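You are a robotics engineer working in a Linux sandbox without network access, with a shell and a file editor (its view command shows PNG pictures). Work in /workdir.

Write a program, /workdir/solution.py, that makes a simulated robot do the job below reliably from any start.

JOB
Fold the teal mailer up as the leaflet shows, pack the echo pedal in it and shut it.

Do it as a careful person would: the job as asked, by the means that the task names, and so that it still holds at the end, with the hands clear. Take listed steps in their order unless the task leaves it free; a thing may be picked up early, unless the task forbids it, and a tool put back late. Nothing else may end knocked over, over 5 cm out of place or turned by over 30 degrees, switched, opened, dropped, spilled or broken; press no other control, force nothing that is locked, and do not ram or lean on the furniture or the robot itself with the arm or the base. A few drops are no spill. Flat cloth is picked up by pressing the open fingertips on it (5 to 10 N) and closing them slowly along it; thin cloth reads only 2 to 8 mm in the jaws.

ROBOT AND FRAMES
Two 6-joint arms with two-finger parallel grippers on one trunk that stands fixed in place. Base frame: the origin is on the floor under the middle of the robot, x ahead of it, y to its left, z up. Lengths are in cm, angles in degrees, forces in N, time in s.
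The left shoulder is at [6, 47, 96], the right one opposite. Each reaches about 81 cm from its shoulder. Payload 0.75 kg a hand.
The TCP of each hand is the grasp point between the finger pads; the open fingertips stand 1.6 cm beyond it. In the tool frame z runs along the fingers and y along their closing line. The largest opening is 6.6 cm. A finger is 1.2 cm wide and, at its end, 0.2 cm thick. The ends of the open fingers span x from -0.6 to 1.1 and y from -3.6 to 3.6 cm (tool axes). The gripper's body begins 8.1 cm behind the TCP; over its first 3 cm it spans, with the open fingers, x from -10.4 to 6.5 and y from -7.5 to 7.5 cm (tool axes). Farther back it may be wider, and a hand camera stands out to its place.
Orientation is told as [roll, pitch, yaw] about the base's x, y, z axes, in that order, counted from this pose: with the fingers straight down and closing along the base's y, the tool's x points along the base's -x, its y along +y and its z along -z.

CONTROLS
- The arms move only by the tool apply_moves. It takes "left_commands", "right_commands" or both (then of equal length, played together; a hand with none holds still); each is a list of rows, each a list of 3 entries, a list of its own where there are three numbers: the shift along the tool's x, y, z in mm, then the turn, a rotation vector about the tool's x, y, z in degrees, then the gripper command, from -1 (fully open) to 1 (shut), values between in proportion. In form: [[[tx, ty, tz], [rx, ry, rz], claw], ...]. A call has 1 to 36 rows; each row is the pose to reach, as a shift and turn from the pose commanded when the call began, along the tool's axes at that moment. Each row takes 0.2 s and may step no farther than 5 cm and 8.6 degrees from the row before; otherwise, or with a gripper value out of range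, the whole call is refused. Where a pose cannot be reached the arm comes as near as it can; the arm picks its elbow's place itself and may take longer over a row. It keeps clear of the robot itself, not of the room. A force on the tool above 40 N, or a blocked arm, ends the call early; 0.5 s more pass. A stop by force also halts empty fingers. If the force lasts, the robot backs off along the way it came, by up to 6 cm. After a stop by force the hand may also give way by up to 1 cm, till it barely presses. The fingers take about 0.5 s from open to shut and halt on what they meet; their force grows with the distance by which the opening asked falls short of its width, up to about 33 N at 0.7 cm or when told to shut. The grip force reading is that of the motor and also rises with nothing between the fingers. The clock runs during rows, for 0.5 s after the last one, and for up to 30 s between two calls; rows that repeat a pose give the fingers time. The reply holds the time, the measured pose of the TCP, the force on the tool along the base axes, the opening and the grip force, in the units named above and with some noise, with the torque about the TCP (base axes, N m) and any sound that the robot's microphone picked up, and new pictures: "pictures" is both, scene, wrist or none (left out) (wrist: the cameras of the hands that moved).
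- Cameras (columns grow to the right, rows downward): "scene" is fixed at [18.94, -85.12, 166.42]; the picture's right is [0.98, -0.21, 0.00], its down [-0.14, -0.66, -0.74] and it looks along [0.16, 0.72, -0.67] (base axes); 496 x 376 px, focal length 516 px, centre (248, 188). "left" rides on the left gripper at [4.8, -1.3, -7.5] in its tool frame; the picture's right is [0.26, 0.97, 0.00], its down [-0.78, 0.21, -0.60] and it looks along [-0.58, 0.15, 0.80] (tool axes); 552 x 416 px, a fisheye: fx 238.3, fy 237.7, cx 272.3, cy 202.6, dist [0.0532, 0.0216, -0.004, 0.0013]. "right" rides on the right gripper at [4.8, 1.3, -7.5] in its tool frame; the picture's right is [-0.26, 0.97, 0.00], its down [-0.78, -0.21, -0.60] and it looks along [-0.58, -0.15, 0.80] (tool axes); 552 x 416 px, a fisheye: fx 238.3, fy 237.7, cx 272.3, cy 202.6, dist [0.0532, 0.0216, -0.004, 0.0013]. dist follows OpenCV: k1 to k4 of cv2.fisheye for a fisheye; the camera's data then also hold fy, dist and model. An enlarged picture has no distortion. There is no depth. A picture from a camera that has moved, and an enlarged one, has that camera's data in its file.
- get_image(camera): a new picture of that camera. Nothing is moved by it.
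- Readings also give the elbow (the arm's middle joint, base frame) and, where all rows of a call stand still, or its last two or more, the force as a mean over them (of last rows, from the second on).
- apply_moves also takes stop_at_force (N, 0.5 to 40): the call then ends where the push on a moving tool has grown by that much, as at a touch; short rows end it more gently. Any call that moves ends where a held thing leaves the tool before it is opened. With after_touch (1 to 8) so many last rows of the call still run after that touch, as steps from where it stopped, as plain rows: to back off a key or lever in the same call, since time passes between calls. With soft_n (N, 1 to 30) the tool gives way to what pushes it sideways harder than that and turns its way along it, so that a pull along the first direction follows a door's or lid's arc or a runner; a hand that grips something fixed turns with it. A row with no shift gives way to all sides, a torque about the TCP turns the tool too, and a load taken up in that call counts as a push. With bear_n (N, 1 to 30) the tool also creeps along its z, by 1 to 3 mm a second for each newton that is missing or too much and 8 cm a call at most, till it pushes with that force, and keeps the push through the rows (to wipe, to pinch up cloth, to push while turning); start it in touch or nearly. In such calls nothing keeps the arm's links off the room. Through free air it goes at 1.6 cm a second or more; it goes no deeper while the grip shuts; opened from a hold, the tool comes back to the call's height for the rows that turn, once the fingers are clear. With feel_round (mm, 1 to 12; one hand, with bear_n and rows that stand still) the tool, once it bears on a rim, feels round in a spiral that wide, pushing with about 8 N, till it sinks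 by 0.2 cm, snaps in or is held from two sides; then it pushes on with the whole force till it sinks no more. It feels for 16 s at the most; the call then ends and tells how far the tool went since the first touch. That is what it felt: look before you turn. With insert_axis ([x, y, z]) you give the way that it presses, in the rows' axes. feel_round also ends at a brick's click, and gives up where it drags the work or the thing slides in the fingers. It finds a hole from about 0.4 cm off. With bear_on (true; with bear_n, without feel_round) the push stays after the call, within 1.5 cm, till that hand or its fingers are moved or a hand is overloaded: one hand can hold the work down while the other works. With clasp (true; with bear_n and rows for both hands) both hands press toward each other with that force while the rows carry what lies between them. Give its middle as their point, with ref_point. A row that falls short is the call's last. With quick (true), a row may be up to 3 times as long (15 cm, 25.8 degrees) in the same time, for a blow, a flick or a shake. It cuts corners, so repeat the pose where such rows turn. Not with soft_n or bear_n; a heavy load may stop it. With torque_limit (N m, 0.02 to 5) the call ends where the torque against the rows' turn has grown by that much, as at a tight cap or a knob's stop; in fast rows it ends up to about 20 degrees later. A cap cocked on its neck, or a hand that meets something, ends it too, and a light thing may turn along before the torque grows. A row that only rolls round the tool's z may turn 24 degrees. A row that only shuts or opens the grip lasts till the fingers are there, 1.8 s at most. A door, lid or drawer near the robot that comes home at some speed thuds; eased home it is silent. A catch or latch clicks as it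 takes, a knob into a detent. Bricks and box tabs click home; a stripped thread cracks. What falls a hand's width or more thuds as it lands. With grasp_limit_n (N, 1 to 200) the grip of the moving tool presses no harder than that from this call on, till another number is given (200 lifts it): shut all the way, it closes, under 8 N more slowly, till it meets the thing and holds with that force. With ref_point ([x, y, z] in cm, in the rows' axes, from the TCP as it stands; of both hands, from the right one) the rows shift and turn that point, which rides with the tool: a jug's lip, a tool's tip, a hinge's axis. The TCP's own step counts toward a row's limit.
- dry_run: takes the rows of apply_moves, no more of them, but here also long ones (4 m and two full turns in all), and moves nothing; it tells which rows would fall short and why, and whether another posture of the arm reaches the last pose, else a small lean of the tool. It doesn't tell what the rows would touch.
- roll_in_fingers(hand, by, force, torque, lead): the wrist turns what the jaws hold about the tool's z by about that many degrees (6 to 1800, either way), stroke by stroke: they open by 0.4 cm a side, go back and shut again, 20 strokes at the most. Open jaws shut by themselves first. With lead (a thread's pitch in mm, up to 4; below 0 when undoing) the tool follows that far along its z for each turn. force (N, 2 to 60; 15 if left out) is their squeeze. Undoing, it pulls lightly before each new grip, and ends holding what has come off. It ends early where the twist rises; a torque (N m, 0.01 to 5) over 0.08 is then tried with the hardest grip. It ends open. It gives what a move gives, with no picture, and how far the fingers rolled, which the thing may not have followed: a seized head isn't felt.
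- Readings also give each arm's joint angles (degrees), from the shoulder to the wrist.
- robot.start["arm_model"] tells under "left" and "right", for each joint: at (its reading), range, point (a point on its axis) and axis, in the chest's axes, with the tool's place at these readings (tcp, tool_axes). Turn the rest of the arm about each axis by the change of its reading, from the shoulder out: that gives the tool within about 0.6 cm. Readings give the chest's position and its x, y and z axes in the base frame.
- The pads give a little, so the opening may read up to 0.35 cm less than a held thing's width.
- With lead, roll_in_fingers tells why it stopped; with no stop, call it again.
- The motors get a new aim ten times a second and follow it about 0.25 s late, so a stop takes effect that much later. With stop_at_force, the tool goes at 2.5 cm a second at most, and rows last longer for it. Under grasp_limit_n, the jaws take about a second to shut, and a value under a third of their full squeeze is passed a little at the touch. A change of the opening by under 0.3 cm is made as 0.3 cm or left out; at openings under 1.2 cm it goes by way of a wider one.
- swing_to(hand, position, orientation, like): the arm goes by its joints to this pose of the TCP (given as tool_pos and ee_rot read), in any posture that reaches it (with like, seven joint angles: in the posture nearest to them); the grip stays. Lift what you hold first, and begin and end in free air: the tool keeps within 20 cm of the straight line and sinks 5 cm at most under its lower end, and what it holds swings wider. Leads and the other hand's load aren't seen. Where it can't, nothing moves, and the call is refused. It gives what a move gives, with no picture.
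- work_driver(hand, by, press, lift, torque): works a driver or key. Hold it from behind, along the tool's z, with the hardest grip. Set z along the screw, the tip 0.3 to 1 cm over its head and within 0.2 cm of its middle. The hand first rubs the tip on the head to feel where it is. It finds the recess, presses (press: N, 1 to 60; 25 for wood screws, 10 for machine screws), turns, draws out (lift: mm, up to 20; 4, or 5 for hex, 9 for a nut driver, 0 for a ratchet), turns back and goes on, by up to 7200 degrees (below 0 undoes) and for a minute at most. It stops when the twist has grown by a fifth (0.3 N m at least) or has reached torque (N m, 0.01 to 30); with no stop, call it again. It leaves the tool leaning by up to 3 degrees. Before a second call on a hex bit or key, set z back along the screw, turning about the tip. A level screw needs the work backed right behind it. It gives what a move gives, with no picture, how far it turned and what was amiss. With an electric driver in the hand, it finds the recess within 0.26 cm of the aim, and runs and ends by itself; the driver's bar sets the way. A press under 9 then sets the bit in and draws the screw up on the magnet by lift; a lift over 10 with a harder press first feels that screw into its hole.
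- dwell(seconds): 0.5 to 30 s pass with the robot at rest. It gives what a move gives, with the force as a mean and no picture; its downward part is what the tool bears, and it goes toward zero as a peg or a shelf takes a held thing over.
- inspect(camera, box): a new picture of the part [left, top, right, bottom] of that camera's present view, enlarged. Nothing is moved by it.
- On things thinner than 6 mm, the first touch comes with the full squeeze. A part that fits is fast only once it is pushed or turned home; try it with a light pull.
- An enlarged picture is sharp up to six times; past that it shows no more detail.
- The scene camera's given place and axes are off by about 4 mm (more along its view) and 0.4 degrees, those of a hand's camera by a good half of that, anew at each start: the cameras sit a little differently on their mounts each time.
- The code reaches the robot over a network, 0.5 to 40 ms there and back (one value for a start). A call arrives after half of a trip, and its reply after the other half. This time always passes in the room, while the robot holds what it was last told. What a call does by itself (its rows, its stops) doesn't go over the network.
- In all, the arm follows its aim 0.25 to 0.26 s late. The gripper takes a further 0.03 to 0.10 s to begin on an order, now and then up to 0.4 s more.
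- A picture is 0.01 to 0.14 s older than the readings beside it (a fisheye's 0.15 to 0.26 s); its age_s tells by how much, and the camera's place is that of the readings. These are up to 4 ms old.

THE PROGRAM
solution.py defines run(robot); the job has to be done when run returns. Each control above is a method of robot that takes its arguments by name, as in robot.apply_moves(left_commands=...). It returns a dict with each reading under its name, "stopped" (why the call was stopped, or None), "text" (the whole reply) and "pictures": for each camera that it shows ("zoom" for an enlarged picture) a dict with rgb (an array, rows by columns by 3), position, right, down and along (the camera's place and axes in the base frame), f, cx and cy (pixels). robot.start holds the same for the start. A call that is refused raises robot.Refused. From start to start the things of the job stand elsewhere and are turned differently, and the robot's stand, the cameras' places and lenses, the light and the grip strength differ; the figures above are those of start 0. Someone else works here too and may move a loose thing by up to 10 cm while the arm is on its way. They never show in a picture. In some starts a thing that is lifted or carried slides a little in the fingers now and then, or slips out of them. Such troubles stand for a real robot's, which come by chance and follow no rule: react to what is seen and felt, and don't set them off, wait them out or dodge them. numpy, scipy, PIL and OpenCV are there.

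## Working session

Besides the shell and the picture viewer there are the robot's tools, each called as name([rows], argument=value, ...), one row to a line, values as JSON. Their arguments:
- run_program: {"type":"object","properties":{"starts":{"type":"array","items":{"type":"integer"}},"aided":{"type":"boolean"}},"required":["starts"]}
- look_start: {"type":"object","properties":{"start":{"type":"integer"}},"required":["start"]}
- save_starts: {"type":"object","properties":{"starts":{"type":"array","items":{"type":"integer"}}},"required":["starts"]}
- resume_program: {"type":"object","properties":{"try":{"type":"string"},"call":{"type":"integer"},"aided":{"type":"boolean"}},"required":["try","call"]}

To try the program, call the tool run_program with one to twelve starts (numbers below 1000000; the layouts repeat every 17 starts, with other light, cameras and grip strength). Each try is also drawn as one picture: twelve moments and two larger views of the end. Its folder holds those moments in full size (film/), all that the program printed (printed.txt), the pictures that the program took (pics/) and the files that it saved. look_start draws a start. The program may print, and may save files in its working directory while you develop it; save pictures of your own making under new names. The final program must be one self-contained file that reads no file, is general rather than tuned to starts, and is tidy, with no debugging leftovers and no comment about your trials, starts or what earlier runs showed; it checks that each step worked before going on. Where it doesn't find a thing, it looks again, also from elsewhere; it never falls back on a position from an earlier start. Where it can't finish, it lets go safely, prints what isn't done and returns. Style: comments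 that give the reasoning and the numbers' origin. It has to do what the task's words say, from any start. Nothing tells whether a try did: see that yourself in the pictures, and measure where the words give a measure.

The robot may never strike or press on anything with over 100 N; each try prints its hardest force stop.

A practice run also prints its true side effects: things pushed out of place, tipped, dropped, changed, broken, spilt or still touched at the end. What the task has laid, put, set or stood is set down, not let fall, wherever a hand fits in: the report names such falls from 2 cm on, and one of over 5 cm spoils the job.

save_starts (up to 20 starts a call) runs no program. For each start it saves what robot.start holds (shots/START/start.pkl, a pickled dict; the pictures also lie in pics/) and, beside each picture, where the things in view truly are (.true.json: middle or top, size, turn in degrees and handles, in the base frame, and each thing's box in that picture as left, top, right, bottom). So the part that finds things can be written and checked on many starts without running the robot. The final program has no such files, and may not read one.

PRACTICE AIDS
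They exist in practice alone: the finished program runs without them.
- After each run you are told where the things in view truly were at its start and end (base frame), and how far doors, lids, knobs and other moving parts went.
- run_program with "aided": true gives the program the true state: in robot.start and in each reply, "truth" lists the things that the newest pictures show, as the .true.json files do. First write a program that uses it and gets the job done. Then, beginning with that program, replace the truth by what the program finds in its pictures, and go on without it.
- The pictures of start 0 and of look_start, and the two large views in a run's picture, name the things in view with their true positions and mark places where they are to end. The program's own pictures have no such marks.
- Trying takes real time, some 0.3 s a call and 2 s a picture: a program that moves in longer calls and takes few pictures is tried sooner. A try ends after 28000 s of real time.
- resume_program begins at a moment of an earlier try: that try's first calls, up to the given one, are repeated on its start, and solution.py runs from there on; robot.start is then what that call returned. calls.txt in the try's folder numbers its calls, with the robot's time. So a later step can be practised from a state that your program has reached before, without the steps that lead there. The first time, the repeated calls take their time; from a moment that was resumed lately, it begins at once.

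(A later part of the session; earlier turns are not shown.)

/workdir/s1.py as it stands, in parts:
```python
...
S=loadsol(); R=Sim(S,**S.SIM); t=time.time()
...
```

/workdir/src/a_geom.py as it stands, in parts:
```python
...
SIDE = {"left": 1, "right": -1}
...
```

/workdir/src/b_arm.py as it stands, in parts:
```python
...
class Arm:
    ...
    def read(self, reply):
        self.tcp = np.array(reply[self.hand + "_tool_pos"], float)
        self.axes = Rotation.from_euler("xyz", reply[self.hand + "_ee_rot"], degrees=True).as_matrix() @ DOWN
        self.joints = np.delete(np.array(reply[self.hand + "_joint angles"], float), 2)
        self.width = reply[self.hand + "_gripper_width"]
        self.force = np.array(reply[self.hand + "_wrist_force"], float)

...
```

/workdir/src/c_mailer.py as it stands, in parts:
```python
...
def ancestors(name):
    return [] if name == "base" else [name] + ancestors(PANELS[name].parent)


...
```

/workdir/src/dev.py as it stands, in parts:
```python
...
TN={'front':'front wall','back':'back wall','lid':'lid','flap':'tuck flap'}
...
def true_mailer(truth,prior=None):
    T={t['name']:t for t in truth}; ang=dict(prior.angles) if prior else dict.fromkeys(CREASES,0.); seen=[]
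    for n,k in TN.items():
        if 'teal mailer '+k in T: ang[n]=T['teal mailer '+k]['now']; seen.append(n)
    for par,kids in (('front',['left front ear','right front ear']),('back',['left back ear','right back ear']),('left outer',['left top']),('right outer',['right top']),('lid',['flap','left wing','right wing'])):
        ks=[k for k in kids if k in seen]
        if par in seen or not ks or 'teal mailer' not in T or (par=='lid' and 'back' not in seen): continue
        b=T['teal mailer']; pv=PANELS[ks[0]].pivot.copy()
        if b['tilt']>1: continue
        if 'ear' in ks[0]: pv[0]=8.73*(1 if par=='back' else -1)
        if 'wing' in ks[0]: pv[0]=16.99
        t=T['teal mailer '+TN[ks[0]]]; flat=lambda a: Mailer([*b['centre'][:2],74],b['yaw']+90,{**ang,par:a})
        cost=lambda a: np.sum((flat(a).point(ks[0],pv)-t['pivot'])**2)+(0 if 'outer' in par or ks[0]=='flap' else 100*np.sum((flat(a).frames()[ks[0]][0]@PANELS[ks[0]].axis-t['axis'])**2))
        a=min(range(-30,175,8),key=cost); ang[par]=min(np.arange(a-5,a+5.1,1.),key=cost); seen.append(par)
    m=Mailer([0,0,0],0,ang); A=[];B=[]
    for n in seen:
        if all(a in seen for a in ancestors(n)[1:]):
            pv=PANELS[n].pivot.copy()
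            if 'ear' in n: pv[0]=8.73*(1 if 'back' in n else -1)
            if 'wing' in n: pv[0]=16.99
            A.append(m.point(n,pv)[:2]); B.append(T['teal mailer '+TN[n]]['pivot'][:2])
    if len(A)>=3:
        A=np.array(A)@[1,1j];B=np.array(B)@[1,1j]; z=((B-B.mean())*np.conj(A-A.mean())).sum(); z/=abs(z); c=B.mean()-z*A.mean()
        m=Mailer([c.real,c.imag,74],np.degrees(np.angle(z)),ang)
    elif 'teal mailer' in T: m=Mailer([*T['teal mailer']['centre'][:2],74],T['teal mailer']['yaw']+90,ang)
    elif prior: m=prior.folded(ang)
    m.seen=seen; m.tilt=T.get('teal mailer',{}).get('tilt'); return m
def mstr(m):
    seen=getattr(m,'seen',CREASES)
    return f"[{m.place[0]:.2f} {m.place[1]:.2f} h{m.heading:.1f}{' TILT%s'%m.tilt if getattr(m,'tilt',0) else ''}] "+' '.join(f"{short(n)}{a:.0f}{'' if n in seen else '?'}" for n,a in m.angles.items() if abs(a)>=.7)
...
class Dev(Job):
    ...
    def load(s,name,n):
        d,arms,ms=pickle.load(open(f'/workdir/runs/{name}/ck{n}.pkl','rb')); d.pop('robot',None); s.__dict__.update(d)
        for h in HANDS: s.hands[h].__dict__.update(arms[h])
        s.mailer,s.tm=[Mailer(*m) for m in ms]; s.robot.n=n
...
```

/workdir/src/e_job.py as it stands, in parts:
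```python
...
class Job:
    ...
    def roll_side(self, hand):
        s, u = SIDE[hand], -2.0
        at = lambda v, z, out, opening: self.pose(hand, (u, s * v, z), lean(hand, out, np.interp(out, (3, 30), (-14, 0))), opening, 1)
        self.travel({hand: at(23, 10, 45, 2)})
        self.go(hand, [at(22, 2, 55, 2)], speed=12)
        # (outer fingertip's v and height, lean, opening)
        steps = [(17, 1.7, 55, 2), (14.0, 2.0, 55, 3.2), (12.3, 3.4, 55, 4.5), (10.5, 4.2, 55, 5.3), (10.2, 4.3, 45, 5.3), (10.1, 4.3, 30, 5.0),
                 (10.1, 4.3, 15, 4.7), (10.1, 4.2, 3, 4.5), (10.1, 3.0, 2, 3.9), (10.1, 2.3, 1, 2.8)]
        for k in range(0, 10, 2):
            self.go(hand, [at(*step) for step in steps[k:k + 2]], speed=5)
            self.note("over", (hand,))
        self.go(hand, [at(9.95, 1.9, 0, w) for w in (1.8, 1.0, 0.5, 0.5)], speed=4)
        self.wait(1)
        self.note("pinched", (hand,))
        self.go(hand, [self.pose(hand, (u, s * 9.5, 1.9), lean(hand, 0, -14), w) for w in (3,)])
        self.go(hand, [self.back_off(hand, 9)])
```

```bash
cd /workdir; cat sim.py; cat ls.sh s1.py tl.py build.py
```

```text
"""local stand-in for path design (no pictures): python3 sim.py [x y heading]"""
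import mujoco,sys,copy,pickle,numpy as np,cv2,importlib.util
from scipy.spatial.transform import Rotation as Ro
def loadsol():
    sp=importlib.util.spec_from_file_location('solution','/workdir/solution.py'); S=importlib.util.module_from_spec(sp); sys.modules['solution']=S; sp.loader.exec_module(S); return S
class Refused(Exception): pass
def f(v): return ' '.join('%.6g'%x for x in np.ravel(v))
PAR=dict(k=0.5,lo=-30,mu_card=.5,mu_table=.5,mu_finger=1.,dens=.045,My=.25)
class Sim:
    Refused=Refused
    def __init__(s,S,place=(32,1),heading=0,angles=None,pedal=(56,-22,30),**par):
        s.S=S; s.par=P={**PAR,**par}; meshes=[]
        def mesh(n,v): meshes.append(f'<mesh name="{n}" vertex="{f(np.array(v)/100)}"/>'); return n
        def panel(n):
            p=S.PANELS[n]; o=p.outline
            if 'inner' in n: o=o[abs(o[:,1])<21.4]
            if 'top' in n: o=o.copy()
            area=cv2.contourArea(o.astype(np.float32)); k=n.replace(' ','_')
            g=f'<geom name="{k}" type="mesh" mesh="{mesh(k,[[*q,z] for q in o for z in (0.025,S.CARD-0.025)])}" mass="{area*P["dens"]/1000}" friction="{P["mu_card"]}" rgba=".1 .6 .7 1" contype="1" conaffinity="7"/>'
            kids=''.join(panel(c) for c in S.NAMES if S.PANELS[c].parent==n)
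            if n=='base': return f'<body name="base" pos="{place[0]/100} {place[1]/100} .7398" euler="0 0 {heading}"><freejoint/>{g}{kids}</body>'
            L=np.ptp(o[np.abs((o-p.pivot[:2])@[p.axis[1],-p.axis[0]])<.1]@p.axis[:2])/100
            kk=P['My']*L/.2
            return f'<body name="{k}"><joint name="{k}" pos="{f(p.pivot/100)}" axis="{f(p.axis)}" stiffness="{kk}" damping="{kk*.005}" armature="2e-5" range="{P["lo"]} 172" frictionloss="{kk*.02}" solimpfriction=".999 .9999 .001"/>{g}{kids}</body>'
        def box(n,x,y,z,c='.3 .3 .3'): 
            b=np.array([x,y,z])/100; return f'<geom name="{n}" type="box" pos="{f(b.mean(1))}" size="{f(np.ptp(b,axis=1)/2)}" rgba="{c} 1"'
        arms='';acts=''
        for h,sd in S.SIDE.items():
            A=f' mass="0" contype="{2 if sd>0 else 4}" conaffinity="{13 if sd>0 else 11}" friction="{P["mu_finger"]}"/>'
            ax=[(0,0,-sd),(0,1,0),(0,1,0),(-sd,0,0),(0,1,0),(-sd,0,0)]; pos=[(.06,sd*.47,.96),(0,0,0),(.06,0,.3),(0,0,0),(.3,0,0),(0,0,0)]
            tool=box(h[0]+'.rail',(-2,2),(-7.5,7.5),(-11,-8.1))+A+box(h[0]+'.body',(-2.5,2.5),(-3.5,3.5),(-21,-11))+A+box(h[0]+'.cam',(2,6.5),(-2.5,2.5),(-10,-6.5),'.8 .3 .3')+A+box(h[0]+'.dummy',(-10.4,-2),(-2.3,2.3),(-16,-11))+A
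            for sg in (1,-1):
                v=[(x,sg*y,z) for z,xs,ys in ((1.6,(-.28,.78),(0,.15)),(-3.5,(-1.4,1.9),(.49,2.42)),(-8.1,(-1.6,2),(.9,3.2))) for x in xs for y in ys]
                n=f'{h[0]}.f{"+" if sg>0 else "-"}'
                tool+=f'<body gravcomp="1"><inertial pos="0 0 0" mass=".05" diaginertia="1e-5 1e-5 1e-5"/><joint name="{n}" type="slide" axis="0 {sg} 0" range="0 .033" damping="60" armature=".3"/><geom name="{n}" type="mesh" mesh="{mesh(n,v)}" rgba="{".5 .5 .5" if sg>0 else ".35 .35 .45"} 1"{A}</body>'
            b=f'<body name="{h}" pos=".1996 0 0" quat="{f(Ro.from_matrix(S.FLANGE).as_quat(scalar_first=True))}">{tool}</body>'
            for j in range(5,-1,-1):
                kp=np.degrees(S.STIFFNESS[j]); g={3:f'<geom name="{h[0]}.forearm" type="capsule" fromto="0 0 0 .29 0 0" size=".028" rgba=".3 .3 .3 1"{A}'}.get(j,'')
                b=f'<body pos="{f(pos[j])}" gravcomp="1"><inertial pos="0 0 0" mass=".3" diaginertia="1e-3 1e-3 1e-3"/><joint name="{h}{j}" axis="{f(ax[j])}" damping="{kp*.12}" armature="{kp*.001}" frictionloss="{S.STIFFNESS[j]*(S.FRICTION[j]+6.5*S.FRICTION_PER_LOAD[j])}" solreffriction=".005 1" solimpfriction=".9999 .9999 .001"/>{g}{b}</body>'
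            arms+=b; acts+=''.join(f'<position joint="{h}{j}" kp="{np.degrees(S.STIFFNESS[j])}"/>' for j in range(6))+f'<position joint="{h[0]}.f+" kp="18000" forcerange="-66 66"/>'
        E=' contype="8" conaffinity="7" friction="%g"/>'%P['mu_table']; mail=panel('base')
        eq=''.join(f'<joint joint1="{h[0]}.f+" joint2="{h[0]}.f-" solref=".003 1" solimp=".99 .999 .001"/>' for h in S.HANDS)
        eq+=''.join(f'<connect name="{h}" body1="{h}_inner" body2="base" anchor="0 {sd*.2133} .0015" active="false" solref=".02 1"/>' for h,sd in S.SIDE.items())
        xml=f'''<mujoco><compiler autolimits="true"/><option timestep=".001" integrator="implicitfast" cone="elliptic" impratio="5"/>
        <default><geom solref=".004 1" solimp=".97 .995 .0005"/></default><asset>{"".join(meshes)}</asset><worldbody>
        <geom name="table" type="plane" pos="0 0 .74" size="2 2 .1" rgba=".8 .7 .55 1"{E}{box("platform",(-10,18),(-60,60),(79,82.8),".2 .2 .25")}{E}{box("leaflet",(66,67),(-15,30),(74,90),".9 .9 .9")}{E}
        {mail}<body name="pedal" pos="{pedal[0]/100} {pedal[1]/100} .757" euler="0 0 {pedal[2]}"><freejoint/><geom name="pedal" type="box" size=".047 .022 .017" mass=".2" rgba=".9 .8 .1 1" contype="9" conaffinity="15" friction=".5"/></body>
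        {arms}</worldbody><equality>{eq}</equality><actuator>{acts}</actuator></mujoco>'''
        s.m=m=mujoco.MjModel.from_xml_string(xml); s.d=d=mujoco.MjData(m)
        s.cq=np.array([m.joint(n.replace(' ','_')).qposadr[0] for n in S.CREASES]); s.cj=np.array([m.joint(n.replace(' ','_')).id for n in S.CREASES]); s.My=m.jnt_stiffness[s.cj]*.2; s.mx=np.radians([max(0,(angles or {}).get(n,0))/.63+7 for n in S.CREASES]); s.age=np.ones(len(s.cj))
        for h,sd in S.SIDE.items(): m.eq_data[m.equality(h).id][3:6]=[0,sd*.0915,.0035]
        for n,a in (angles or {}).items(): i=s.cq[S.CREASES.index(n)]; d.qpos[i]=m.qpos_spring[i]=np.radians(a)
        s.aq={h:np.array([m.joint(f'{h}{j}').qposadr[0] for j in range(6)]) for h in S.HANDS}
        base={'chest position':[0,0,96],'arm_model':{h:{'point':[[0,0,0],[6,sd*47,0]]} for h,sd in S.SIDE.items()}}
        s.F={h:np.zeros(3) for h in S.HANDS};s.lp={};s.arm={};s.cmd={};s.film=[];s.touch={};s.close={};s.n=0;s.every=.5;s.last=-9;s.quiet=False;s.prev=[];s.loud=P.get('loud',3)
        for k,h in enumerate(S.HANDS):
            q=np.array([50,6,100,0,75,30.]); d.qpos[s.aq[h]]=d.ctrl[7*k:7*k+6]=np.radians(q-[0,0,90,0,0,0])
            d.joint(h[0]+'.f+').qpos=d.joint(h[0]+'.f-').qpos=d.ctrl[7*k+6]=.033
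        mujoco.mj_forward(m,d); s.start={**base,**s.reply()}
        for h in S.HANDS: s.arm[h]=S.Arm(h,s.start); s.cmd[h]=s.arm[h].read_pose()
    def mailer(s):
        b=s.d.body('base'); R=b.xmat.reshape(3,3)
        M=s.S.Mailer(b.xpos*100,np.degrees(np.arctan2(R[1,0],R[0,0])),zip(s.S.CREASES,np.degrees(s.d.qpos[s.cq]))); M.tilt=round(np.degrees(np.arccos(min(1,R[2,2])))); return M
    def reply(s,stopped=None):
        r={'t':s.d.time,'stopped':stopped,'text':'','pictures':{},'sim':s.mailer(),'sim_pedal':(s.d.body('pedal').xpos*100,s.d.body('pedal').xmat.reshape(3,3).copy())}
        for h in s.S.HANDS:
            b=s.d.body(h); r[h+'_tool_pos']=b.xpos*100; r[h+'_ee_rot']=Ro.from_matrix(b.xmat.reshape(3,3)@s.S.DOWN).as_euler('xyz',degrees=True)
            r[h+'_joint angles']=np.insert(np.degrees(s.d.qpos[s.aq[h]])+[0,0,90,0,0,0],2,0); r[h+'_gripper_width']=200*s.d.joint(h[0]+'.f+').qpos[0]
            r[h+'_wrist_force']=s.F[h]; r[h+'_gripper_force']=0
        return r
    def forces(s,note=False):
        F={h:np.zeros(3) for h in s.S.HANDS}; w=np.zeros(6); pair={}
        for i,c in enumerate(s.d.contact):
            n=[s.m.geom(g).name for g in c.geom]
            if not any('.' in x for x in n) and not(note and 'table' not in n): continue
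            mujoco.mj_contactForce(s.m,s.d,i,w); v=c.frame.reshape(3,3).T@w[:3]
            for x,sg in zip(n,(-1,1)):
                if '.' in x: F['left' if x[0]=='l' else 'right']+=sg*v
            k='|'.join(sorted(n,key=lambda x:'.' not in x)); pair[k]=pair.get(k,0)+w[0]
        if note:
            s.lp={k:.8*s.lp.get(k,0)+.2*pair.get(k,0) for k in {*s.lp,*pair} if k in pair or s.lp[k]>.05}
            for k in pair: s.touch[k]=max(s.touch.get(k,0),s.lp[k])
        return F
    def aim(s,h,p,R):
        a=s.arm[h]; q,slack=a.solve(p+R@s.S.TIP,R)
        if slack<.5 or abs(q[3])>170 or abs(q[5])>170 or not 18<q[4]<124 or q[1]>68: s.warn.add(f'{h[0]} LIMIT slack{slack:.0f} q{(q[3:]/10).round()*10}')
        return np.radians(q+s.S.SAG+s.S.SAG_PER_LOAD*a.load(q)-[0,0,90,0,0,0])
    def go(s,target,T,stop=40):
        d,m=s.d,s.m; c0=d.ctrl.copy(); n=max(1,round(T/.01))
        for i in range(n):
            d.ctrl[:]=c0+(target-c0)*(i+1)/n; mujoco.mj_step(m,d,10); q=d.qpos[s.cq]; r=m.qpos_spring[s.cq]; s.plastic(q,r,.01)
            if i%3==0:
                F=s.forces(True); s.F={h:.8*s.F[h]+.2*F[h] for h in F}; A=s.mailer().angles
                for h in s.S.HANDS:
                    if not d.eq_active[m.equality(h).id] and A[h+' outer']>80 and A[h+' top']+A[h+' inner']>175: d.eq_active[m.equality(h).id]=1; s.warn.add('click '+h)
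                if i%15==0: s.near()
                if d.time-s.last>=s.every: s.last=d.time; s.film.append((s.n,d.time,d.qpos.copy()))
                if max(np.linalg.norm(s.F[h]) for h in F)>stop: return False
        return True
    def plastic(s,q,r,dt):
        grow=np.maximum(q-s.mx,0); s.age=s.age*np.exp(-grow/.5); s.mx+=grow; s.age=np.where(q>s.mx-.1,1-(1-s.age)*np.exp(-dt/2.5),s.age)
        back=np.maximum(.2,s.mx-(.54+.09*s.age)*(s.mx-.127)); s.m.jnt_stiffness[s.cj]=s.My/back; s.m.qpos_spring[s.cq]=np.clip(r,q-back,q+np.minimum(back,.52))
    def finish(s,ok):
        if not ok:
            for k,h in enumerate(s.S.HANDS): s.d.ctrl[7*k:7*k+6]=s.d.qpos[s.aq[h]]; b=s.d.body(h); s.cmd[h]=b.xpos*100,b.xmat.reshape(3,3).copy()
        s.go(s.d.ctrl.copy(),.5,999); s.n+=1
        L=[f'{k}:{v:.0f}' for k,v in s.touch.items() if v>(.3 if k in s.par.get("show",()) else .3 if '.' in k and '.f' not in k[:3] else 999 if ('.f' in k[:3] and ('|table' in k or '|base' in k)) else s.loud)]+[f'{k}={v:.1f}' for k,v in s.close.items()]+list(s.warn)[:1]
        L=[x.replace('left_','L').replace('right_','R') for x in L]; K=[x.split(':')[0].split('=')[0] for x in L]; L=[x for x,k in zip(L,K) if k not in s.prev]; s.prev=K
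        if not ok: L=[f'{k}:{v:.0f}' for k,v in s.touch.items() if v>2]
        if L: print(f'   [{s.n} t{s.d.time:.0f}]',*L)
        s.touch={}; s.close={}; return s.reply(None if ok else 'force')
    def apply_moves(s,left_commands=None,right_commands=None,stop_at_force=40,**k):
        rows={h:c for h,c in zip(s.S.HANDS,(left_commands,right_commands)) if c}; c0=dict(s.cmd); s.warn=set(); ok=True
        for i in range(len(list(rows.values())[0])):
            t=s.d.ctrl.copy()
            for h,c in rows.items():
                p,R=c0[h]; s.cmd[h]=p+R@c[i][0]/10,R@s.S.rot(c[i][1]); j=7*s.S.HANDS.index(h); t[j:j+6]=s.aim(h,*s.cmd[h]); t[j+6]=.0165*(1-c[i][2])-(.002 if c[i][2]>.99 else 0)
            ok=s.go(t,.2,stop_at_force)
            if not ok: break
        return s.finish(ok)
    def swing_to(s,hand,position,orientation,like=None):
        s.warn=set(); s.cmd[hand]=np.array(position),Ro.from_euler('xyz',orientation,degrees=True).as_matrix()@s.S.DOWN
        t=s.d.ctrl.copy(); j=7*s.S.HANDS.index(hand); t[j:j+6]=s.aim(hand,*s.cmd[hand]); return s.finish(s.go(t,1))
    def dwell(s,seconds):
        s.warn=set(); s.plastic(s.d.qpos[s.cq],s.m.qpos_spring[s.cq],seconds); return s.finish(True)
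    def near(s):
        m,d=s.m,s.d
        if not hasattr(s,'pairs'):
            N=[m.geom(g).name for g in range(m.ngeom)]
            s.pairs=np.array([(a,b) for a,x in enumerate(N) for b,y in enumerate(N) if '.' in x and (('.' not in y and ('.f' not in x[:3] or 'fore' in x or y in('platform','leaflet'))) or (x[:2]=='l.' and y[:2]=='r.'))]); s.N=N
        a,b=s.pairs.T; close=(np.linalg.norm(d.geom_xpos[a]-d.geom_xpos[b],axis=1)<m.geom_rbound[a]+m.geom_rbound[b]+.012)|(m.geom_rbound[b]==0)
        for a,b in s.pairs[close]:
            x=100*mujoco.mj_geomDistance(m,d,a,b,.012,None); k=s.N[a]+'~'+s.N[b]
            if x<.9 and x!=0: s.close[k]=min(s.close.get(k,9),x)
    def render(s,qpos,eye,at=None,w=330,h=250,fov=50):
        d=mujoco.MjData(s.m); d.qpos[:]=qpos; mujoco.mj_kinematics(s.m,d)
        at=s.at+np.array(at if at is not None else (2,0,6))/100; eye=at+np.array(eye)/100; z=s.S.unit(at-eye); x=s.S.unit(np.cross(z,[1e-3,0,1])); y=np.cross(z,x); F=w/2/np.tan(np.radians(fov/2))
        img=np.full((h,w,3),(200,180,140),np.uint8); zb=np.zeros((h,w)); from scipy.spatial import ConvexHull
        for g in range(s.m.ngeom):
            G=s.m.geom(g); t=G.type[0]
            if t==0 or G.name in('platform','leaflet'): continue
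            if t==7: i=G.dataid[0]; v=s.m.mesh_vert[s.m.mesh_vertadr[i]:][:s.m.mesh_vertnum[i]]
            else: v=np.array([(a,b,c) for a in(-1,1) for b in(-1,1) for c in(-1,1)])*(G.size if t==6 else [G.size[0],G.size[0],G.size[1]])
            v=(d.geom_xpos[g]+v@d.geom_xmat[g].reshape(3,3).T-eye)@np.c_[x,y,z]
            if v[:,2].min()<.03: continue
            H=ConvexHull(v); px=v[:,:2]/v[:,2:]*F+(w/2,h/2); X,Y=np.meshgrid((np.arange(w)-w/2)/F,(np.arange(h)-h/2)/F)
            for e in np.unique(H.equations.round(4),axis=0):
                if e[3]<=0: continue
                mask=np.zeros((h,w),np.uint8); cv2.fillConvexPoly(mask,cv2.convexHull((16*px[abs(v@e[:3]+e[3])<2e-4]).astype(np.int32)),1,shift=4)
                i=np.nonzero(mask); inv=np.minimum(-(e[0]*X[i]+e[1]*Y[i]+e[2])/e[3],1/v[:,2].min()); k=inv>zb[i]; i=(i[0][k],i[1][k]); zb[i]=inv[k]
                img[i]=np.clip(255*G.rgba[:3]*(.85+.45*e[:3]@[-.45,-.75,-.5])*(1+.08*(g%3-1)),0,255)
        return img
    def sheet(s,t0,t1,n,eyes,name='/workdir/m1.png',cols=4,**k):
        ims=[]; T=np.array([x[1] for x in s.film]); s.at=s.film[int(abs(T-t0).argmin())][2][:3]
        for eye in eyes:
            for t in np.linspace(t0,t1,n):
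                c,t,q=s.film[int(abs(T-t).argmin())]; im=s.render(q,eye,**k); cv2.putText(im,f'{c+1} t{t:.1f}',(3,14),0,.45,(255,0,0),1); ims.append(im)
        ims+=[ims[0]*0]*(-len(ims)%cols); cv2.imwrite(name,np.vstack([np.hstack(ims[i:i+cols]) for i in range(0,len(ims),cols)])[...,::-1])
cd /workdir; python3 build.py && python3 s1.py "$@" | sed 's/[lr].f[+-]|base:[0-9]* \?//g' | grep -v '^ *\[[0-9]* t[0-9]*\] *$'
from sim import *
import os,time; os.chdir('/tmp')
S=loadsol(); R=Sim(S,**S.SIM); t=time.time()
try: S.run(R)
finally:
    if len(sys.argv)>2: R.sheet(float(sys.argv[1]),float(sys.argv[2]),8,getattr(S,'EYES',[(-40,-12,25),(5,50,25)]),at=getattr(S,'AT',(0,3,6)))
import json,glob,sys,numpy as np,cv2
from PIL import Image,ImageDraw
exec(open('/workdir/src/lib0.py').read())
def load(f):
    d=json.load(open(f[:-4]+'.json')); d={k:(np.array(v) if isinstance(v,list) else v) for k,v in d.items()}
    d['rgb']=np.array(Image.open(f).convert('RGB')); return d
def sheet(ims,c,name,scale=1,labels=None,gamma=1):
    ims=[Image.open(i).convert('RGB') if isinstance(i,str) else Image.fromarray(i) if isinstance(i,np.ndarray) else i for i in ims]
    if gamma!=1: ims=[i.point(lambda v:255*(v/255)**gamma) for i in ims]
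    ims=[i.resize((int(i.size[0]*scale),int(i.size[1]*scale)),Image.LANCZOS) for i in ims]
    w=max(i.size[0] for i in ims);h=max(i.size[1] for i in ims)
    r=(len(ims)+c-1)//c
    S=Image.new('RGB',(w*c,h*r)); D=ImageDraw.Draw(S)
    for k,i in enumerate(ims):
        S.paste(i,(w*(k%c),h*(k//c)))
        if labels: D.text((w*(k%c)+3,h*(k//c)+3),str(labels[k]),fill=(255,255,0))
    S.save(name)
def lastrun(): return sorted(glob.glob('/workdir/runs/*'),key=lambda s:int(s.split('/')[-1].split('_')[0]))[-1]
def ortho(pic,o,a,b,ra,rb,s):
    A,B=np.meshgrid(np.arange(ra[0],ra[1],1/s),np.arange(rb[0],rb[1],1/s))
    uv=project(pic,o+A[...,None]*a+B[...,None]*b).astype(np.float32)
    im=cv2.remap(pic['rgb'],uv[...,0],uv[...,1],cv2.INTER_LINEAR)
    return im
def grid(im,ra,rb,s,step=1):
    im=im.copy(); ov=im.copy()
    for x in range(int(np.ceil(ra[0])),int(ra[1])+1,step):
        X=int((x-ra[0])*s); cv2.line(ov,(X,0),(X,im.shape[0]),(255,0,0) if x%5==0 else (0,0,0),1)
    for y in range(int(np.ceil(rb[0])),int(rb[1])+1,step):
        Y=int((y-rb[0])*s); cv2.line(ov,(0,Y),(im.shape[1],Y),(255,0,0) if y%5==0 else (0,0,0),1)
    im=cv2.addWeighted(im,.7,ov,.3,0)
    for x in range(int(np.ceil(ra[0])),int(ra[1])+1):
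        if x%5==0: cv2.putText(im,str(x),(int((x-ra[0])*s)+2,12),0,.45,(255,0,0),1)
    for y in range(int(np.ceil(rb[0])),int(rb[1])+1):
        if y%5==0: cv2.putText(im,str(y),(2,int((y-rb[0])*s)-2),0,.45,(255,0,0),1)
    return im
def loadlog(run):
    """log entries with rgb attached (pictures matched in order per camera)"""
    log=pickle.load(open(run+'/log.pkl','rb')); files={}
    for f in sorted(glob.glob(run+'/pics/*.png'),key=lambda s:int(s.split('/')[-1].split('_')[0])): files.setdefault(f.split('_')[-1][:-4],[]).append(f)
    for n,a,rep in log:
        for c,p in (rep.get('pictures') or {}).items():
            fs=files.get(c,[])
            while fs:
                f=fs.pop(0); j=json.load(open(f[:-4]+'.json'))
                if np.allclose(j['position'],p['position'],atol=.011) and abs(j['cx']-p['cx'])<.2 and abs(j.get('age_s',0)-p.get('age_s',0))<1e-3: p['file']=f; break
    return log
def rgbof(p): return dict(p,rgb=np.array(Image.open(p['file']).convert('RGB')))
import glob,sys
s=''.join(open(f).read() for f in sorted(glob.glob('/workdir/src/[a-z]_*.py')))
if 'final' not in sys.argv: s+=open('/workdir/src/dev.py').read()+open('/workdir/e.py').read()
open('/workdir/solution.py','w').write(s); compile(s,'solution.py','exec')
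```

```bash
cd /workdir; python3 - <<'E'
s=open('src/dev.py').read()
s=s.replace("        if all(a in seen for a in ancestors(n)[1:]):","        if 'teal mailer '+TN[n] in T and all(a in seen for a in ancestors(n)[1:]):")
open('src/dev.py','w').write(s)
s=open('src/e_job.py').read()
s=s.replace("        s, u = SIDE[hand], -2.0\n","        s, u = SIDE[hand], -2.6\n")
open('src/e_job.py','w').write(s)
E
python3 build.py; python3 - <<'E'
import pickle,solution as S
log=pickle.load(open('runs/027_start10/log.pkl','rb'))
m=None
for i,(n,a,r) in enumerate(log[:30]):
    if r.get('truth'):
        m=S.true_mailer(r['truth'],m); print(i,n,S.mstr(m))
E
sh ls.sh
```

```text
0 start [42.03 8.49 h-2.3] front84 back75 l.fe3 l.be3 r.fe-5 r.be-4
1 apply_moves [42.00 8.49 h-2.3] front84 back75 lid-1 l.fe3 l.be3 r.fe-5 r.be-4
2 get_image [42.00 8.49 h-2.3] front84 back75 lid-1 l.fe3 l.be3 r.fe-5 r.be-4
3 get_image [42.00 8.49 h-2.3] front84 back75 lid-1 l.fe3 l.be3 r.fe-5 r.be-4
4 get_image [42.00 8.49 h-2.3] front84 back75 lid-1 l.fe3 l.be3 r.fe-5 r.be-4
5 apply_moves [42.00 8.49 h-2.3] front84 back75 lid-1 l.fe3 l.be3 r.fe-5 r.be-4
6 apply_moves [42.01 8.49 h-2.3] front84 back75 l.O-1 l.fe3 l.be3? r.fe-5 r.be-4
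7 apply_moves [42.01 8.49 h-2.3] front84 back75 l.O-1 l.fe3 l.be3? r.fe-5 r.be-4
8 apply_moves [42.01 8.49 h-2.3] front84 back75 l.O-1 l.fe3 l.be3? r.fe-5 r.be-4
9 apply_moves [42.01 8.49 h-2.3] front84 back75 l.fe3? l.be3 r.fe-5 r.be-4
10 apply_moves [42.01 8.49 h-2.3] front84 back75 l.fe3 l.be3 r.fe-5 r.be-4
11 apply_moves [42.01 8.50 h-2.3] front84 back72 l.fe3 l.be146 r.fe-5 r.be-4
12 dwell [42.01 8.50 h-2.3] front84 back72 l.fe3 l.be146 r.fe-5 r.be-4
13 get_image [42.01 8.50 h-2.3] front84 back72 l.fe3 l.be146 r.fe-5 r.be-4
14 apply_moves [42.01 8.50 h-2.3] front84 back72 l.fe3 l.be85 r.fe-5 r.be-4
15 apply_moves [42.01 8.50 h-2.3] front84 back72 l.fe3 l.be85 r.fe-5 r.be-4
16 apply_moves [42.00 8.50 h-2.3] front84 back72 l.O-1 l.fe3 l.be85? r.fe-5 r.be-4
17 apply_moves [42.00 8.49 h-2.4] front84 back72 l.fe3 l.be85 r.fe-5 r.be-4
18 apply_moves [42.00 8.49 h-2.4] front84 back72 l.fe3 l.be85 r.fe-5 r.be-4
19 apply_moves [42.17 8.37 h-3.0] front84 back72 l.fe3 l.be85 r.fe-5 r.be-4
20 dwell [42.18 8.36 h-3.0] front84 back72 l.fe3 l.be85 r.fe-5 r.be-4
21 get_image [42.18 8.36 h-3.0] front84 back72 l.fe3 l.be85 r.fe-5 r.be-4
22 apply_moves [42.20 8.73 h-3.6] front84 back72 l.fe3 l.be85 r.W1 r.fe-5 r.be-4
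23 apply_moves [42.20 8.75 h-3.6] front84 back72 l.fe3 l.be85 r.W1 r.fe-5 r.be-4
24 apply_moves [42.20 8.74 h-3.6] front84 back72 l.O-1 l.fe3 l.be85? r.W1 r.fe-5 r.be-4
25 apply_moves [42.20 8.74 h-3.6] front84 back72 l.O1 l.fe3 l.be85? r.W1 r.fe-5 r.be-4
26 apply_moves [42.19 8.73 h-3.6] front84 back72 lid-1 l.fe3 l.be85 r.W1 r.fe-5 r.be-4
27 get_image [42.19 8.73 h-3.6] front84 back72 lid-1 l.fe3 l.be85 r.W1 r.fe-5 r.be-4
28 get_image [42.19 8.73 h-3.6] front84 back72 lid-1 l.fe3 l.be85 r.W1 r.fe-5 r.be-4
29 get_image [42.19 8.73 h-3.6] front84 back72 lid-1 l.fe3 l.be85 r.W1 r.fe-5 r.be-4
4 sync [38.00 1.00 h-2.0] front82 back83 l.fe86 l.be86 r.fe86 r.be86
   [7 t15] r.f+|front:27 r.f-|front:27
9 under TILT12 front78 back75
12 raised front88 l.O80 l.W5 l.I4 l.fe88
13 rest l.O44 l.W1 l.I1
16 back TILT1 back92 lid8 l.be88 l.wg8
17 left back87 lid1 l.wg1
20 over l.O64
21 over [38.2 0.9 h-3] l.O91 l.W30 l.I9 l.fe90 l.be91
22 over l.W67
23 over l.W100
24 over l.W104 l.I47 l.be89
   [25 t53] l.f-|Linner:14 l.f+|Louter:15 base|Linner:6 Lfront_ear|Linner:4 Lback_ear|Linner:5 click left
26 pinched l.O89 l.W97 l.I84 l[ 0.2 -0.3 0.4]F[-1 1 0]
30 sync [38.20 0.79 h-3.3] front87 back85 l.O89 l.W97 l.I81 l.fe89 l.be89 r.fe86 r.be86
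   [33 t69] l.f-|front:27 l.f+|front:27
35 under [37.8 0.5 h-5] TILT12 front83 back84 l.W91 l.I88
38 raised [38.2 0.7 h-4] front90 l.W93 l.I86 r.O80 r.W5 r.I4 r.fe89
39 rest r.O44 r.W1 r.I1
42 back back92 lid7 r.be88 r.wg8
43 left lid1 r.wg1
46 over back90 l.W95 l.I84 r.O64
47 over front88 r.O91 r.W30 r.I9 r.be90
48 over [38.3 0.9 h-3] r.W67
   [49 t104] r.dummy~flap=0.3
49 over r.W101
50 over r.O89 r.I50
   [51 t107] r.f+|Rinner:14 Rfront_ear|Rinner:5 Rback_ear|Rinner:4 r.f-|Router:15 base|Rinner:4 click right
52 pinched back88 r.W97 r.I84 r[0.1 0.3 0.4]F[-1 -1 0]
56 sync [38.35 1.03 h-2.4] front87 back88 l.O89 l.W95 l.I83 l.fe89 l.be89 r.O89 r.W97 r.I82 r.fe89 r.be89
```

resume_program(try="025_start10", call=89, aided=true)

```text
start 10: the program ran to its end; ended at 344 s after 92 calls; force stops 0; side effects: pedal box front is still touched; pedal box left inner is still touched; picture: runs/028_start10/film.png
truly, at the start (base frame, cm): teal mailer middle [31.6, -4.0, 74.1], turned -71.0 degrees; echo pedal middle [60.5, -25.0, 76.1], turned 32.0 degrees; teal mailer inside top [32.0, -3.9, 74.3], turned -71.0 degrees; teal mailer left back ear middle [35.7, 10.2, 74.1], turned to 0.0 degrees (shut 90.0, open 0.0); teal mailer left outer wall middle [27.5, 7.9, 74.1], turned to -0.0 degrees (shut 90.0, open 0.0); teal mailer left wall top middle [26.5, 10.8, 74.1], turned to 0.0 degrees (shut 90.0, open 0.0); teal mailer left inner wall middle [25.5, 13.7, 74.1], turned to 0.0 degrees (shut 90.0, open 0.0); teal mailer left lid wing middle [44.4, 11.8, 74.1], turned to 0.0 degrees (shut 90.0, open 0.0); teal mailer back wall middle [39.8, -1.2, 74.1], turned to -0.0 degrees (shut 90.0, open 0.0); teal mailer lid middle [47.8, 1.6,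 74.1], turned to -0.0 degrees (shut 90.0, open 0.0); teal mailer left front ear middle [19.6, 4.7, 74.1], turned to -0.0 degrees (shut 90.0, open 0.0); teal mailer right inner wall middle [37.7, -21.7, 74.1], turned to 0.0 degrees (shut 90.0, open 0.0); teal mailer right wall top middle [36.7, -18.8, 74.1], turned to 0.0 degrees (shut 90.0, open 0.0); teal mailer front wall middle [23.4, -6.8, 74.1], turned to 0.0 degrees (shut 90.0, open 0.0); teal mailer right outer wall middle [35.7, -15.9, 74.1], turned to -0.0 degrees (shut 90.0, open 0.0); teal mailer right front ear middle [27.5, -18.2, 74.1], turned to -0.0 degrees (shut 90.0, open 0.0)
truly, at the end (base frame, cm): teal mailer middle [39.6, 2.5, 74.2], turned -92.0 degrees; echo pedal middle [60.5, -25.0, 76.1], turned 32.0 degrees; teal mailer inside top [40.0, 2.5, 74.3], turned -92.0 degrees; teal mailer left front ear middle [36.7, 12.2, 76.8], turned to 89.6 degrees (shut 90.0, open 0.0); teal mailer left inner wall middle [40.0, 10.3, 77.2], turned to 51.5 degrees (shut 90.0, open 0.0); teal mailer left wall top middle [40.0, 12.0, 79.6], turned to 97.6 degrees (shut 90.0, open 0.0); teal mailer left outer wall middle [40.0, 12.4, 76.9], turned to 90.1 degrees (shut 90.0, open 0.0); teal mailer front wall middle [33.7, 2.8, 76.9], turned to 89.7 degrees (shut 90.0, open 0.0); teal mailer right front ear middle [35.9, -7.1, 76.8], turned to 84.4 degrees (shut 90.0, open 0.0); teal mailer right outer wall middle [39.1, -10.0, 74.2], turned to 0.4 degrees (shut 90.0, open 0.0); teal mailer right back ear middle [42.7, -7.1, 77.0], turned to 89.4 degrees (shut 90.0, open 0.0); teal mailer left lid wing middle [46.7, 13.0, 85.5], turned to 1.5 degrees (shut 90.0, open 0.0); teal mailer back wall middle [45.7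, 2.3, 76.9], turned to 85.8 degrees (shut 90.0, open 0.0); teal mailer right wall top middle [39.0, -13.1, 74.2], turned to -0.2 degrees (shut 90.0, open 0.0); teal mailer lid middle [46.3, 2.3, 85.4], turned to 0.9 degrees (shut 90.0, open 0.0); teal mailer right inner wall middle [38.9, -16.2, 74.2], turned to 0.2 degrees (shut 90.0, open 0.0)
truly, parts that move: teal mailer left back ear turns from 90 (shut) to 0 (open) degrees: 0 at the start, 0 to 148.6 on the way, 89.6 at the end; teal mailer left outer wall turns from 90 (shut) to 0 (open) degrees: -0 at the start, -0.1 to 90.6 on the way, 90.1 at the end; teal mailer left wall top turns from 90 (shut) to 0 (open) degrees: 0 at the start, 0 to 97.6 on the way, 97.6 at the end; teal mailer left inner wall turns from 90 (shut) to 0 (open) degrees: 0 at the start, 0 to 51.5 on the way, 51.5 at the end; teal mailer left lid wing turns from 90 (shut) to 0 (open) degrees: 0 at the start, 0 to 8.3 on the way, 1.5 at the end; teal mailer back wall turns from 90 (shut) to 0 (open) degrees: -0 at the start, -0 to 92.3 on the way, 85.8 at the end; teal mailer lid turns from 90 (shut) to 0 (open) degrees: -0 at the start, -0.6 to 7 on the way, 0.9 at the end; teal mailer left front ear turns from 90 (shut) to 0 (open) degrees: -0 at the start, -0 to 148.3 on the way, 89.6 at the end
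93 sync [42.00 8.49 h-2.3] front84 back75 lid-1 l.fe3 l.be3 r.fe-5 r.be-4
102 left back ear back71 l.be148
110 left front ear front82 l.fe148 l.be85
118 sync [41.99 8.48 h-2.4] front79 back71 l.fe86 l.be85 r.fe-5 r.be-4
saved at call 118
127 right back ear r.be155
135 right front ear front80 r.fe147 r.be90
143 sync [42.04 8.48 h-2.1] front78 back71 l.fe86 l.be85 r.fe85 r.be90
saved at call 143
152 sync [39.29 2.70 h-1.6] front78 back72 lid-1 l.fe85 l.be85 r.fe84 r.be89
saved at call 152
158 under [39.8 2.6 h-2] TILT12
162 raised front90 l.O77 l.W6 l.I5 l.fe89
164 rest l.O40 l.W1 l.I1 l.fe86
saved at call 164
168 back [39.5 2.6 h-2] TILT3 front92 back92 lid7 l.fe88 l.be88 l.wg8
170 left front90 back84 lid1 l.fe86 l.be86 l.wg2 l[-0.1 0.1 -0.4]F[ 2 0 -2]
174 over l.O65 l.fe88
176 over l.O91 l.W28 l.I11 l.fe92 l.be91 l[ 0.4 0.4 -0.2]F[ 3 2 -2]
178 over l.W64
180 over l.W87 l.I24 l.fe90 l.be90
  STOP 181 stopped in row 5 (left hand): the held thing left the tool; the commanded pose is now the measured one
GIVEUP stopped in row 5 (left hand): the held thing left the tool;
```

```bash
cd /workdir; python3 - <<'E'
import pickle,solution as S,numpy as np
log=pickle.load(open('runs/028_start10/log.pkl','rb'))
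for i,(n,a,r) in enumerate(log):
    if i>=84:
        print(i+89,n,r.get('left_gripper_width'),r.get('left_gripper_force'),r.get('left_wrist_force'),r.get('left_tool_pos'), [round(3.3*(1-x[2]),2) for x in a.get('left_commands',[])])
print(log[-1][2]['text'])
E
tail -5 runs/028_start10/calls.txt | cut -c1-200; ls runs/028_start10/pics | tail -4
```

```text
173 apply_moves 3.23 0.3 [-1.2, 3.5, 2.4] [38.53, 17.63, 78.92] [2.0, 2.0, 2.0, 2.0, 2.0, 2.0, 2.3, 2.6, 2.9, 3.2, 3.2, 3.2]
174 get_image None None None None []
175 apply_moves 5.28 0.1 [3.4, 2.2, -1.8] [38.55, 13.76, 81.56] [3.63, 4.07, 4.5, 4.77, 5.03, 5.3, 5.3, 5.3]
176 get_image None None None None []
177 apply_moves 5.02 0.1 [2.6, -1.2, 1.0] [37.94, 11.79, 81.39] [5.3, 5.3, 5.2, 5.1, 5.0, 5.0, 5.0]
178 get_image None None None None []
179 apply_moves 4.39 0.2 [0.3, 0.1, 0.7] [37.01, 11.08, 80.17] [4.9, 4.8, 4.7, 4.6, 4.5, 4.5, 4.5]
180 get_image None None None None []
181 apply_moves 2.81 0.1 [2.0, -3.5, 0.7] [37.1, 11.73, 78.33] [4.2, 3.9, 2.8, 2.8, 2.8]
t: 344.4
left_tool_pos: [37.1, 11.73, 78.33]
left_ee_rot: [-3.4, -12.5, 5.6]
left_wrist_force: [2.0, -3.5, 0.7]
left_torque: [0.12, 0.11, 0.0]
left_gripper_width: 2.81
left_gripper_force: 0.1
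left_joint angles: [52.2, 33.1, 0.0, 99.0, -13.7, 39.1, 67.4]
left_elbow: [19.09, 30.09, 117.9]
right_tool_pos: [33.85, -2.3, 78.42]
right_ee_rot: [2.1, -25.8, 86.6]
right_wrist_force: [2.4, 3.0, -0.5]
right_torque: [-0.36, 0.06, 0.02]
right_gripper_width: 0.17
right_gripper_force: 32.9
right_joint angles: [52.1, 37.7, 0.0, 93.4, 31.1, 32.2, -59.2]
right_elbow: [20.2, -28.78, 116.11]
left joints allow a turn about the tool's z of: [240.0, -100.0]
chest position: [0.0, 0.0, 96.01]
chest axes: [[1.0, 0.0, 0.0], [0.0, 1.0, 0.0], [0.0, 0.0, 1.0]]
stopped in row 5 (left hand): the held thing left the tool; the commanded pose is now the measured one
177 340.6 s apply_moves
178 340.6 s get_image
179 342.6 s apply_moves
180 342.6 s get_image
181 344.4 s apply_moves
219_left.json
219_left.png
221_left.json
221_left.png
```

View /workdir/runs/028_start10/film.png

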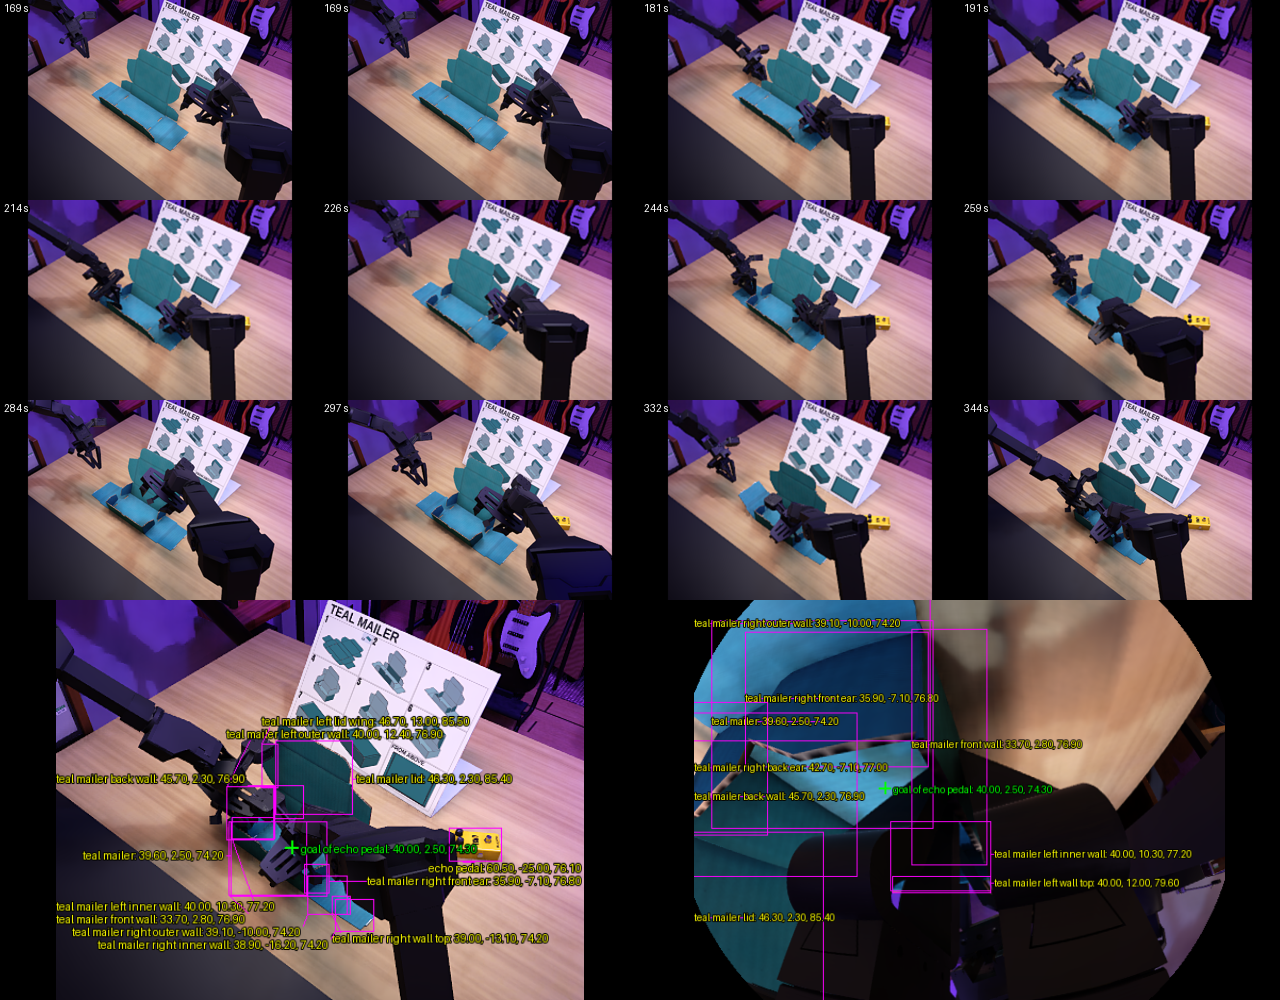

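```bash
cd /workdir; grep -h -o "stopped in row.*" runs/*/printed.txt | sed 's/[0-9.]\+/N/g' | sort | uniq -c; python3 - <<'E'
import pickle,glob
seen=set()
for f in sorted(glob.glob('/workdir/runs/*/log.pkl')):
    try: log=pickle.load(open(f,'rb'))
    except Exception as e: continue
    for i,(n,a,r) in enumerate(log):
        if r.get('stopped'): print(f.split('/')[-2],i,len(log),r['stopped'][:230])
E
```

```text
      1 stopped in row N (left hand): the force on the tool passed its limit at N N (the readings are from after the
      4 stopped in row N (left hand): the force on the tool passed its limit at N N (the readings are from after the 
      1 stopped in row N (left hand): the force on the tool passed its limit at N N (the readings are from after the stop); the commanded pose is now the measured one
      1 stopped in row N (left hand): the held thing left the tool; 
      2 stopped in row N (left hand): the held thing left the tool; the commanded pose is now the measured one
      4 stopped in row N (right hand): the force on the tool changed by as much as was asked; the commanded pose now lies on the row's line, as far along as the tool got
      3 stopped in row N (right hand): the force on the tool passed its limit at N N (the readings are from after the stop); the commanded pose is now the measured one
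012_start10 11 84 stopped in row 4 (left hand): the force on the tool passed its limit at 40 N (the readings are from after the stop); the commanded pose is now the measured one
012_start10 21 84 stopped in row 5 (left hand): the force on the tool passed its limit at 40 N (the readings are from after the stop); the commanded pose is now the measured one
013_start10 43 44 stopped in row 7 (left hand): the force on the tool passed its limit at 40 N (the readings are from after the stop); the commanded pose is now the measured one
022_start10 1 5 stopped in row 6 (left hand): the held thing left the tool; the commanded pose is now the measured one
022_start10 4 5 stopped in row 19 (left hand): the force on the tool passed its limit at 40 N (the readings are from after the stop); the commanded pose is now the measured one
023_start10 40 102 stopped in row 6 (left hand): the force on the tool passed its limit at 44 N (the readings are from after the stop); the commanded pose is now the measured one
028_start10 92 93 stopped in row 5 (left hand): the held thing left the tool; the commanded pose is now the measured one
```

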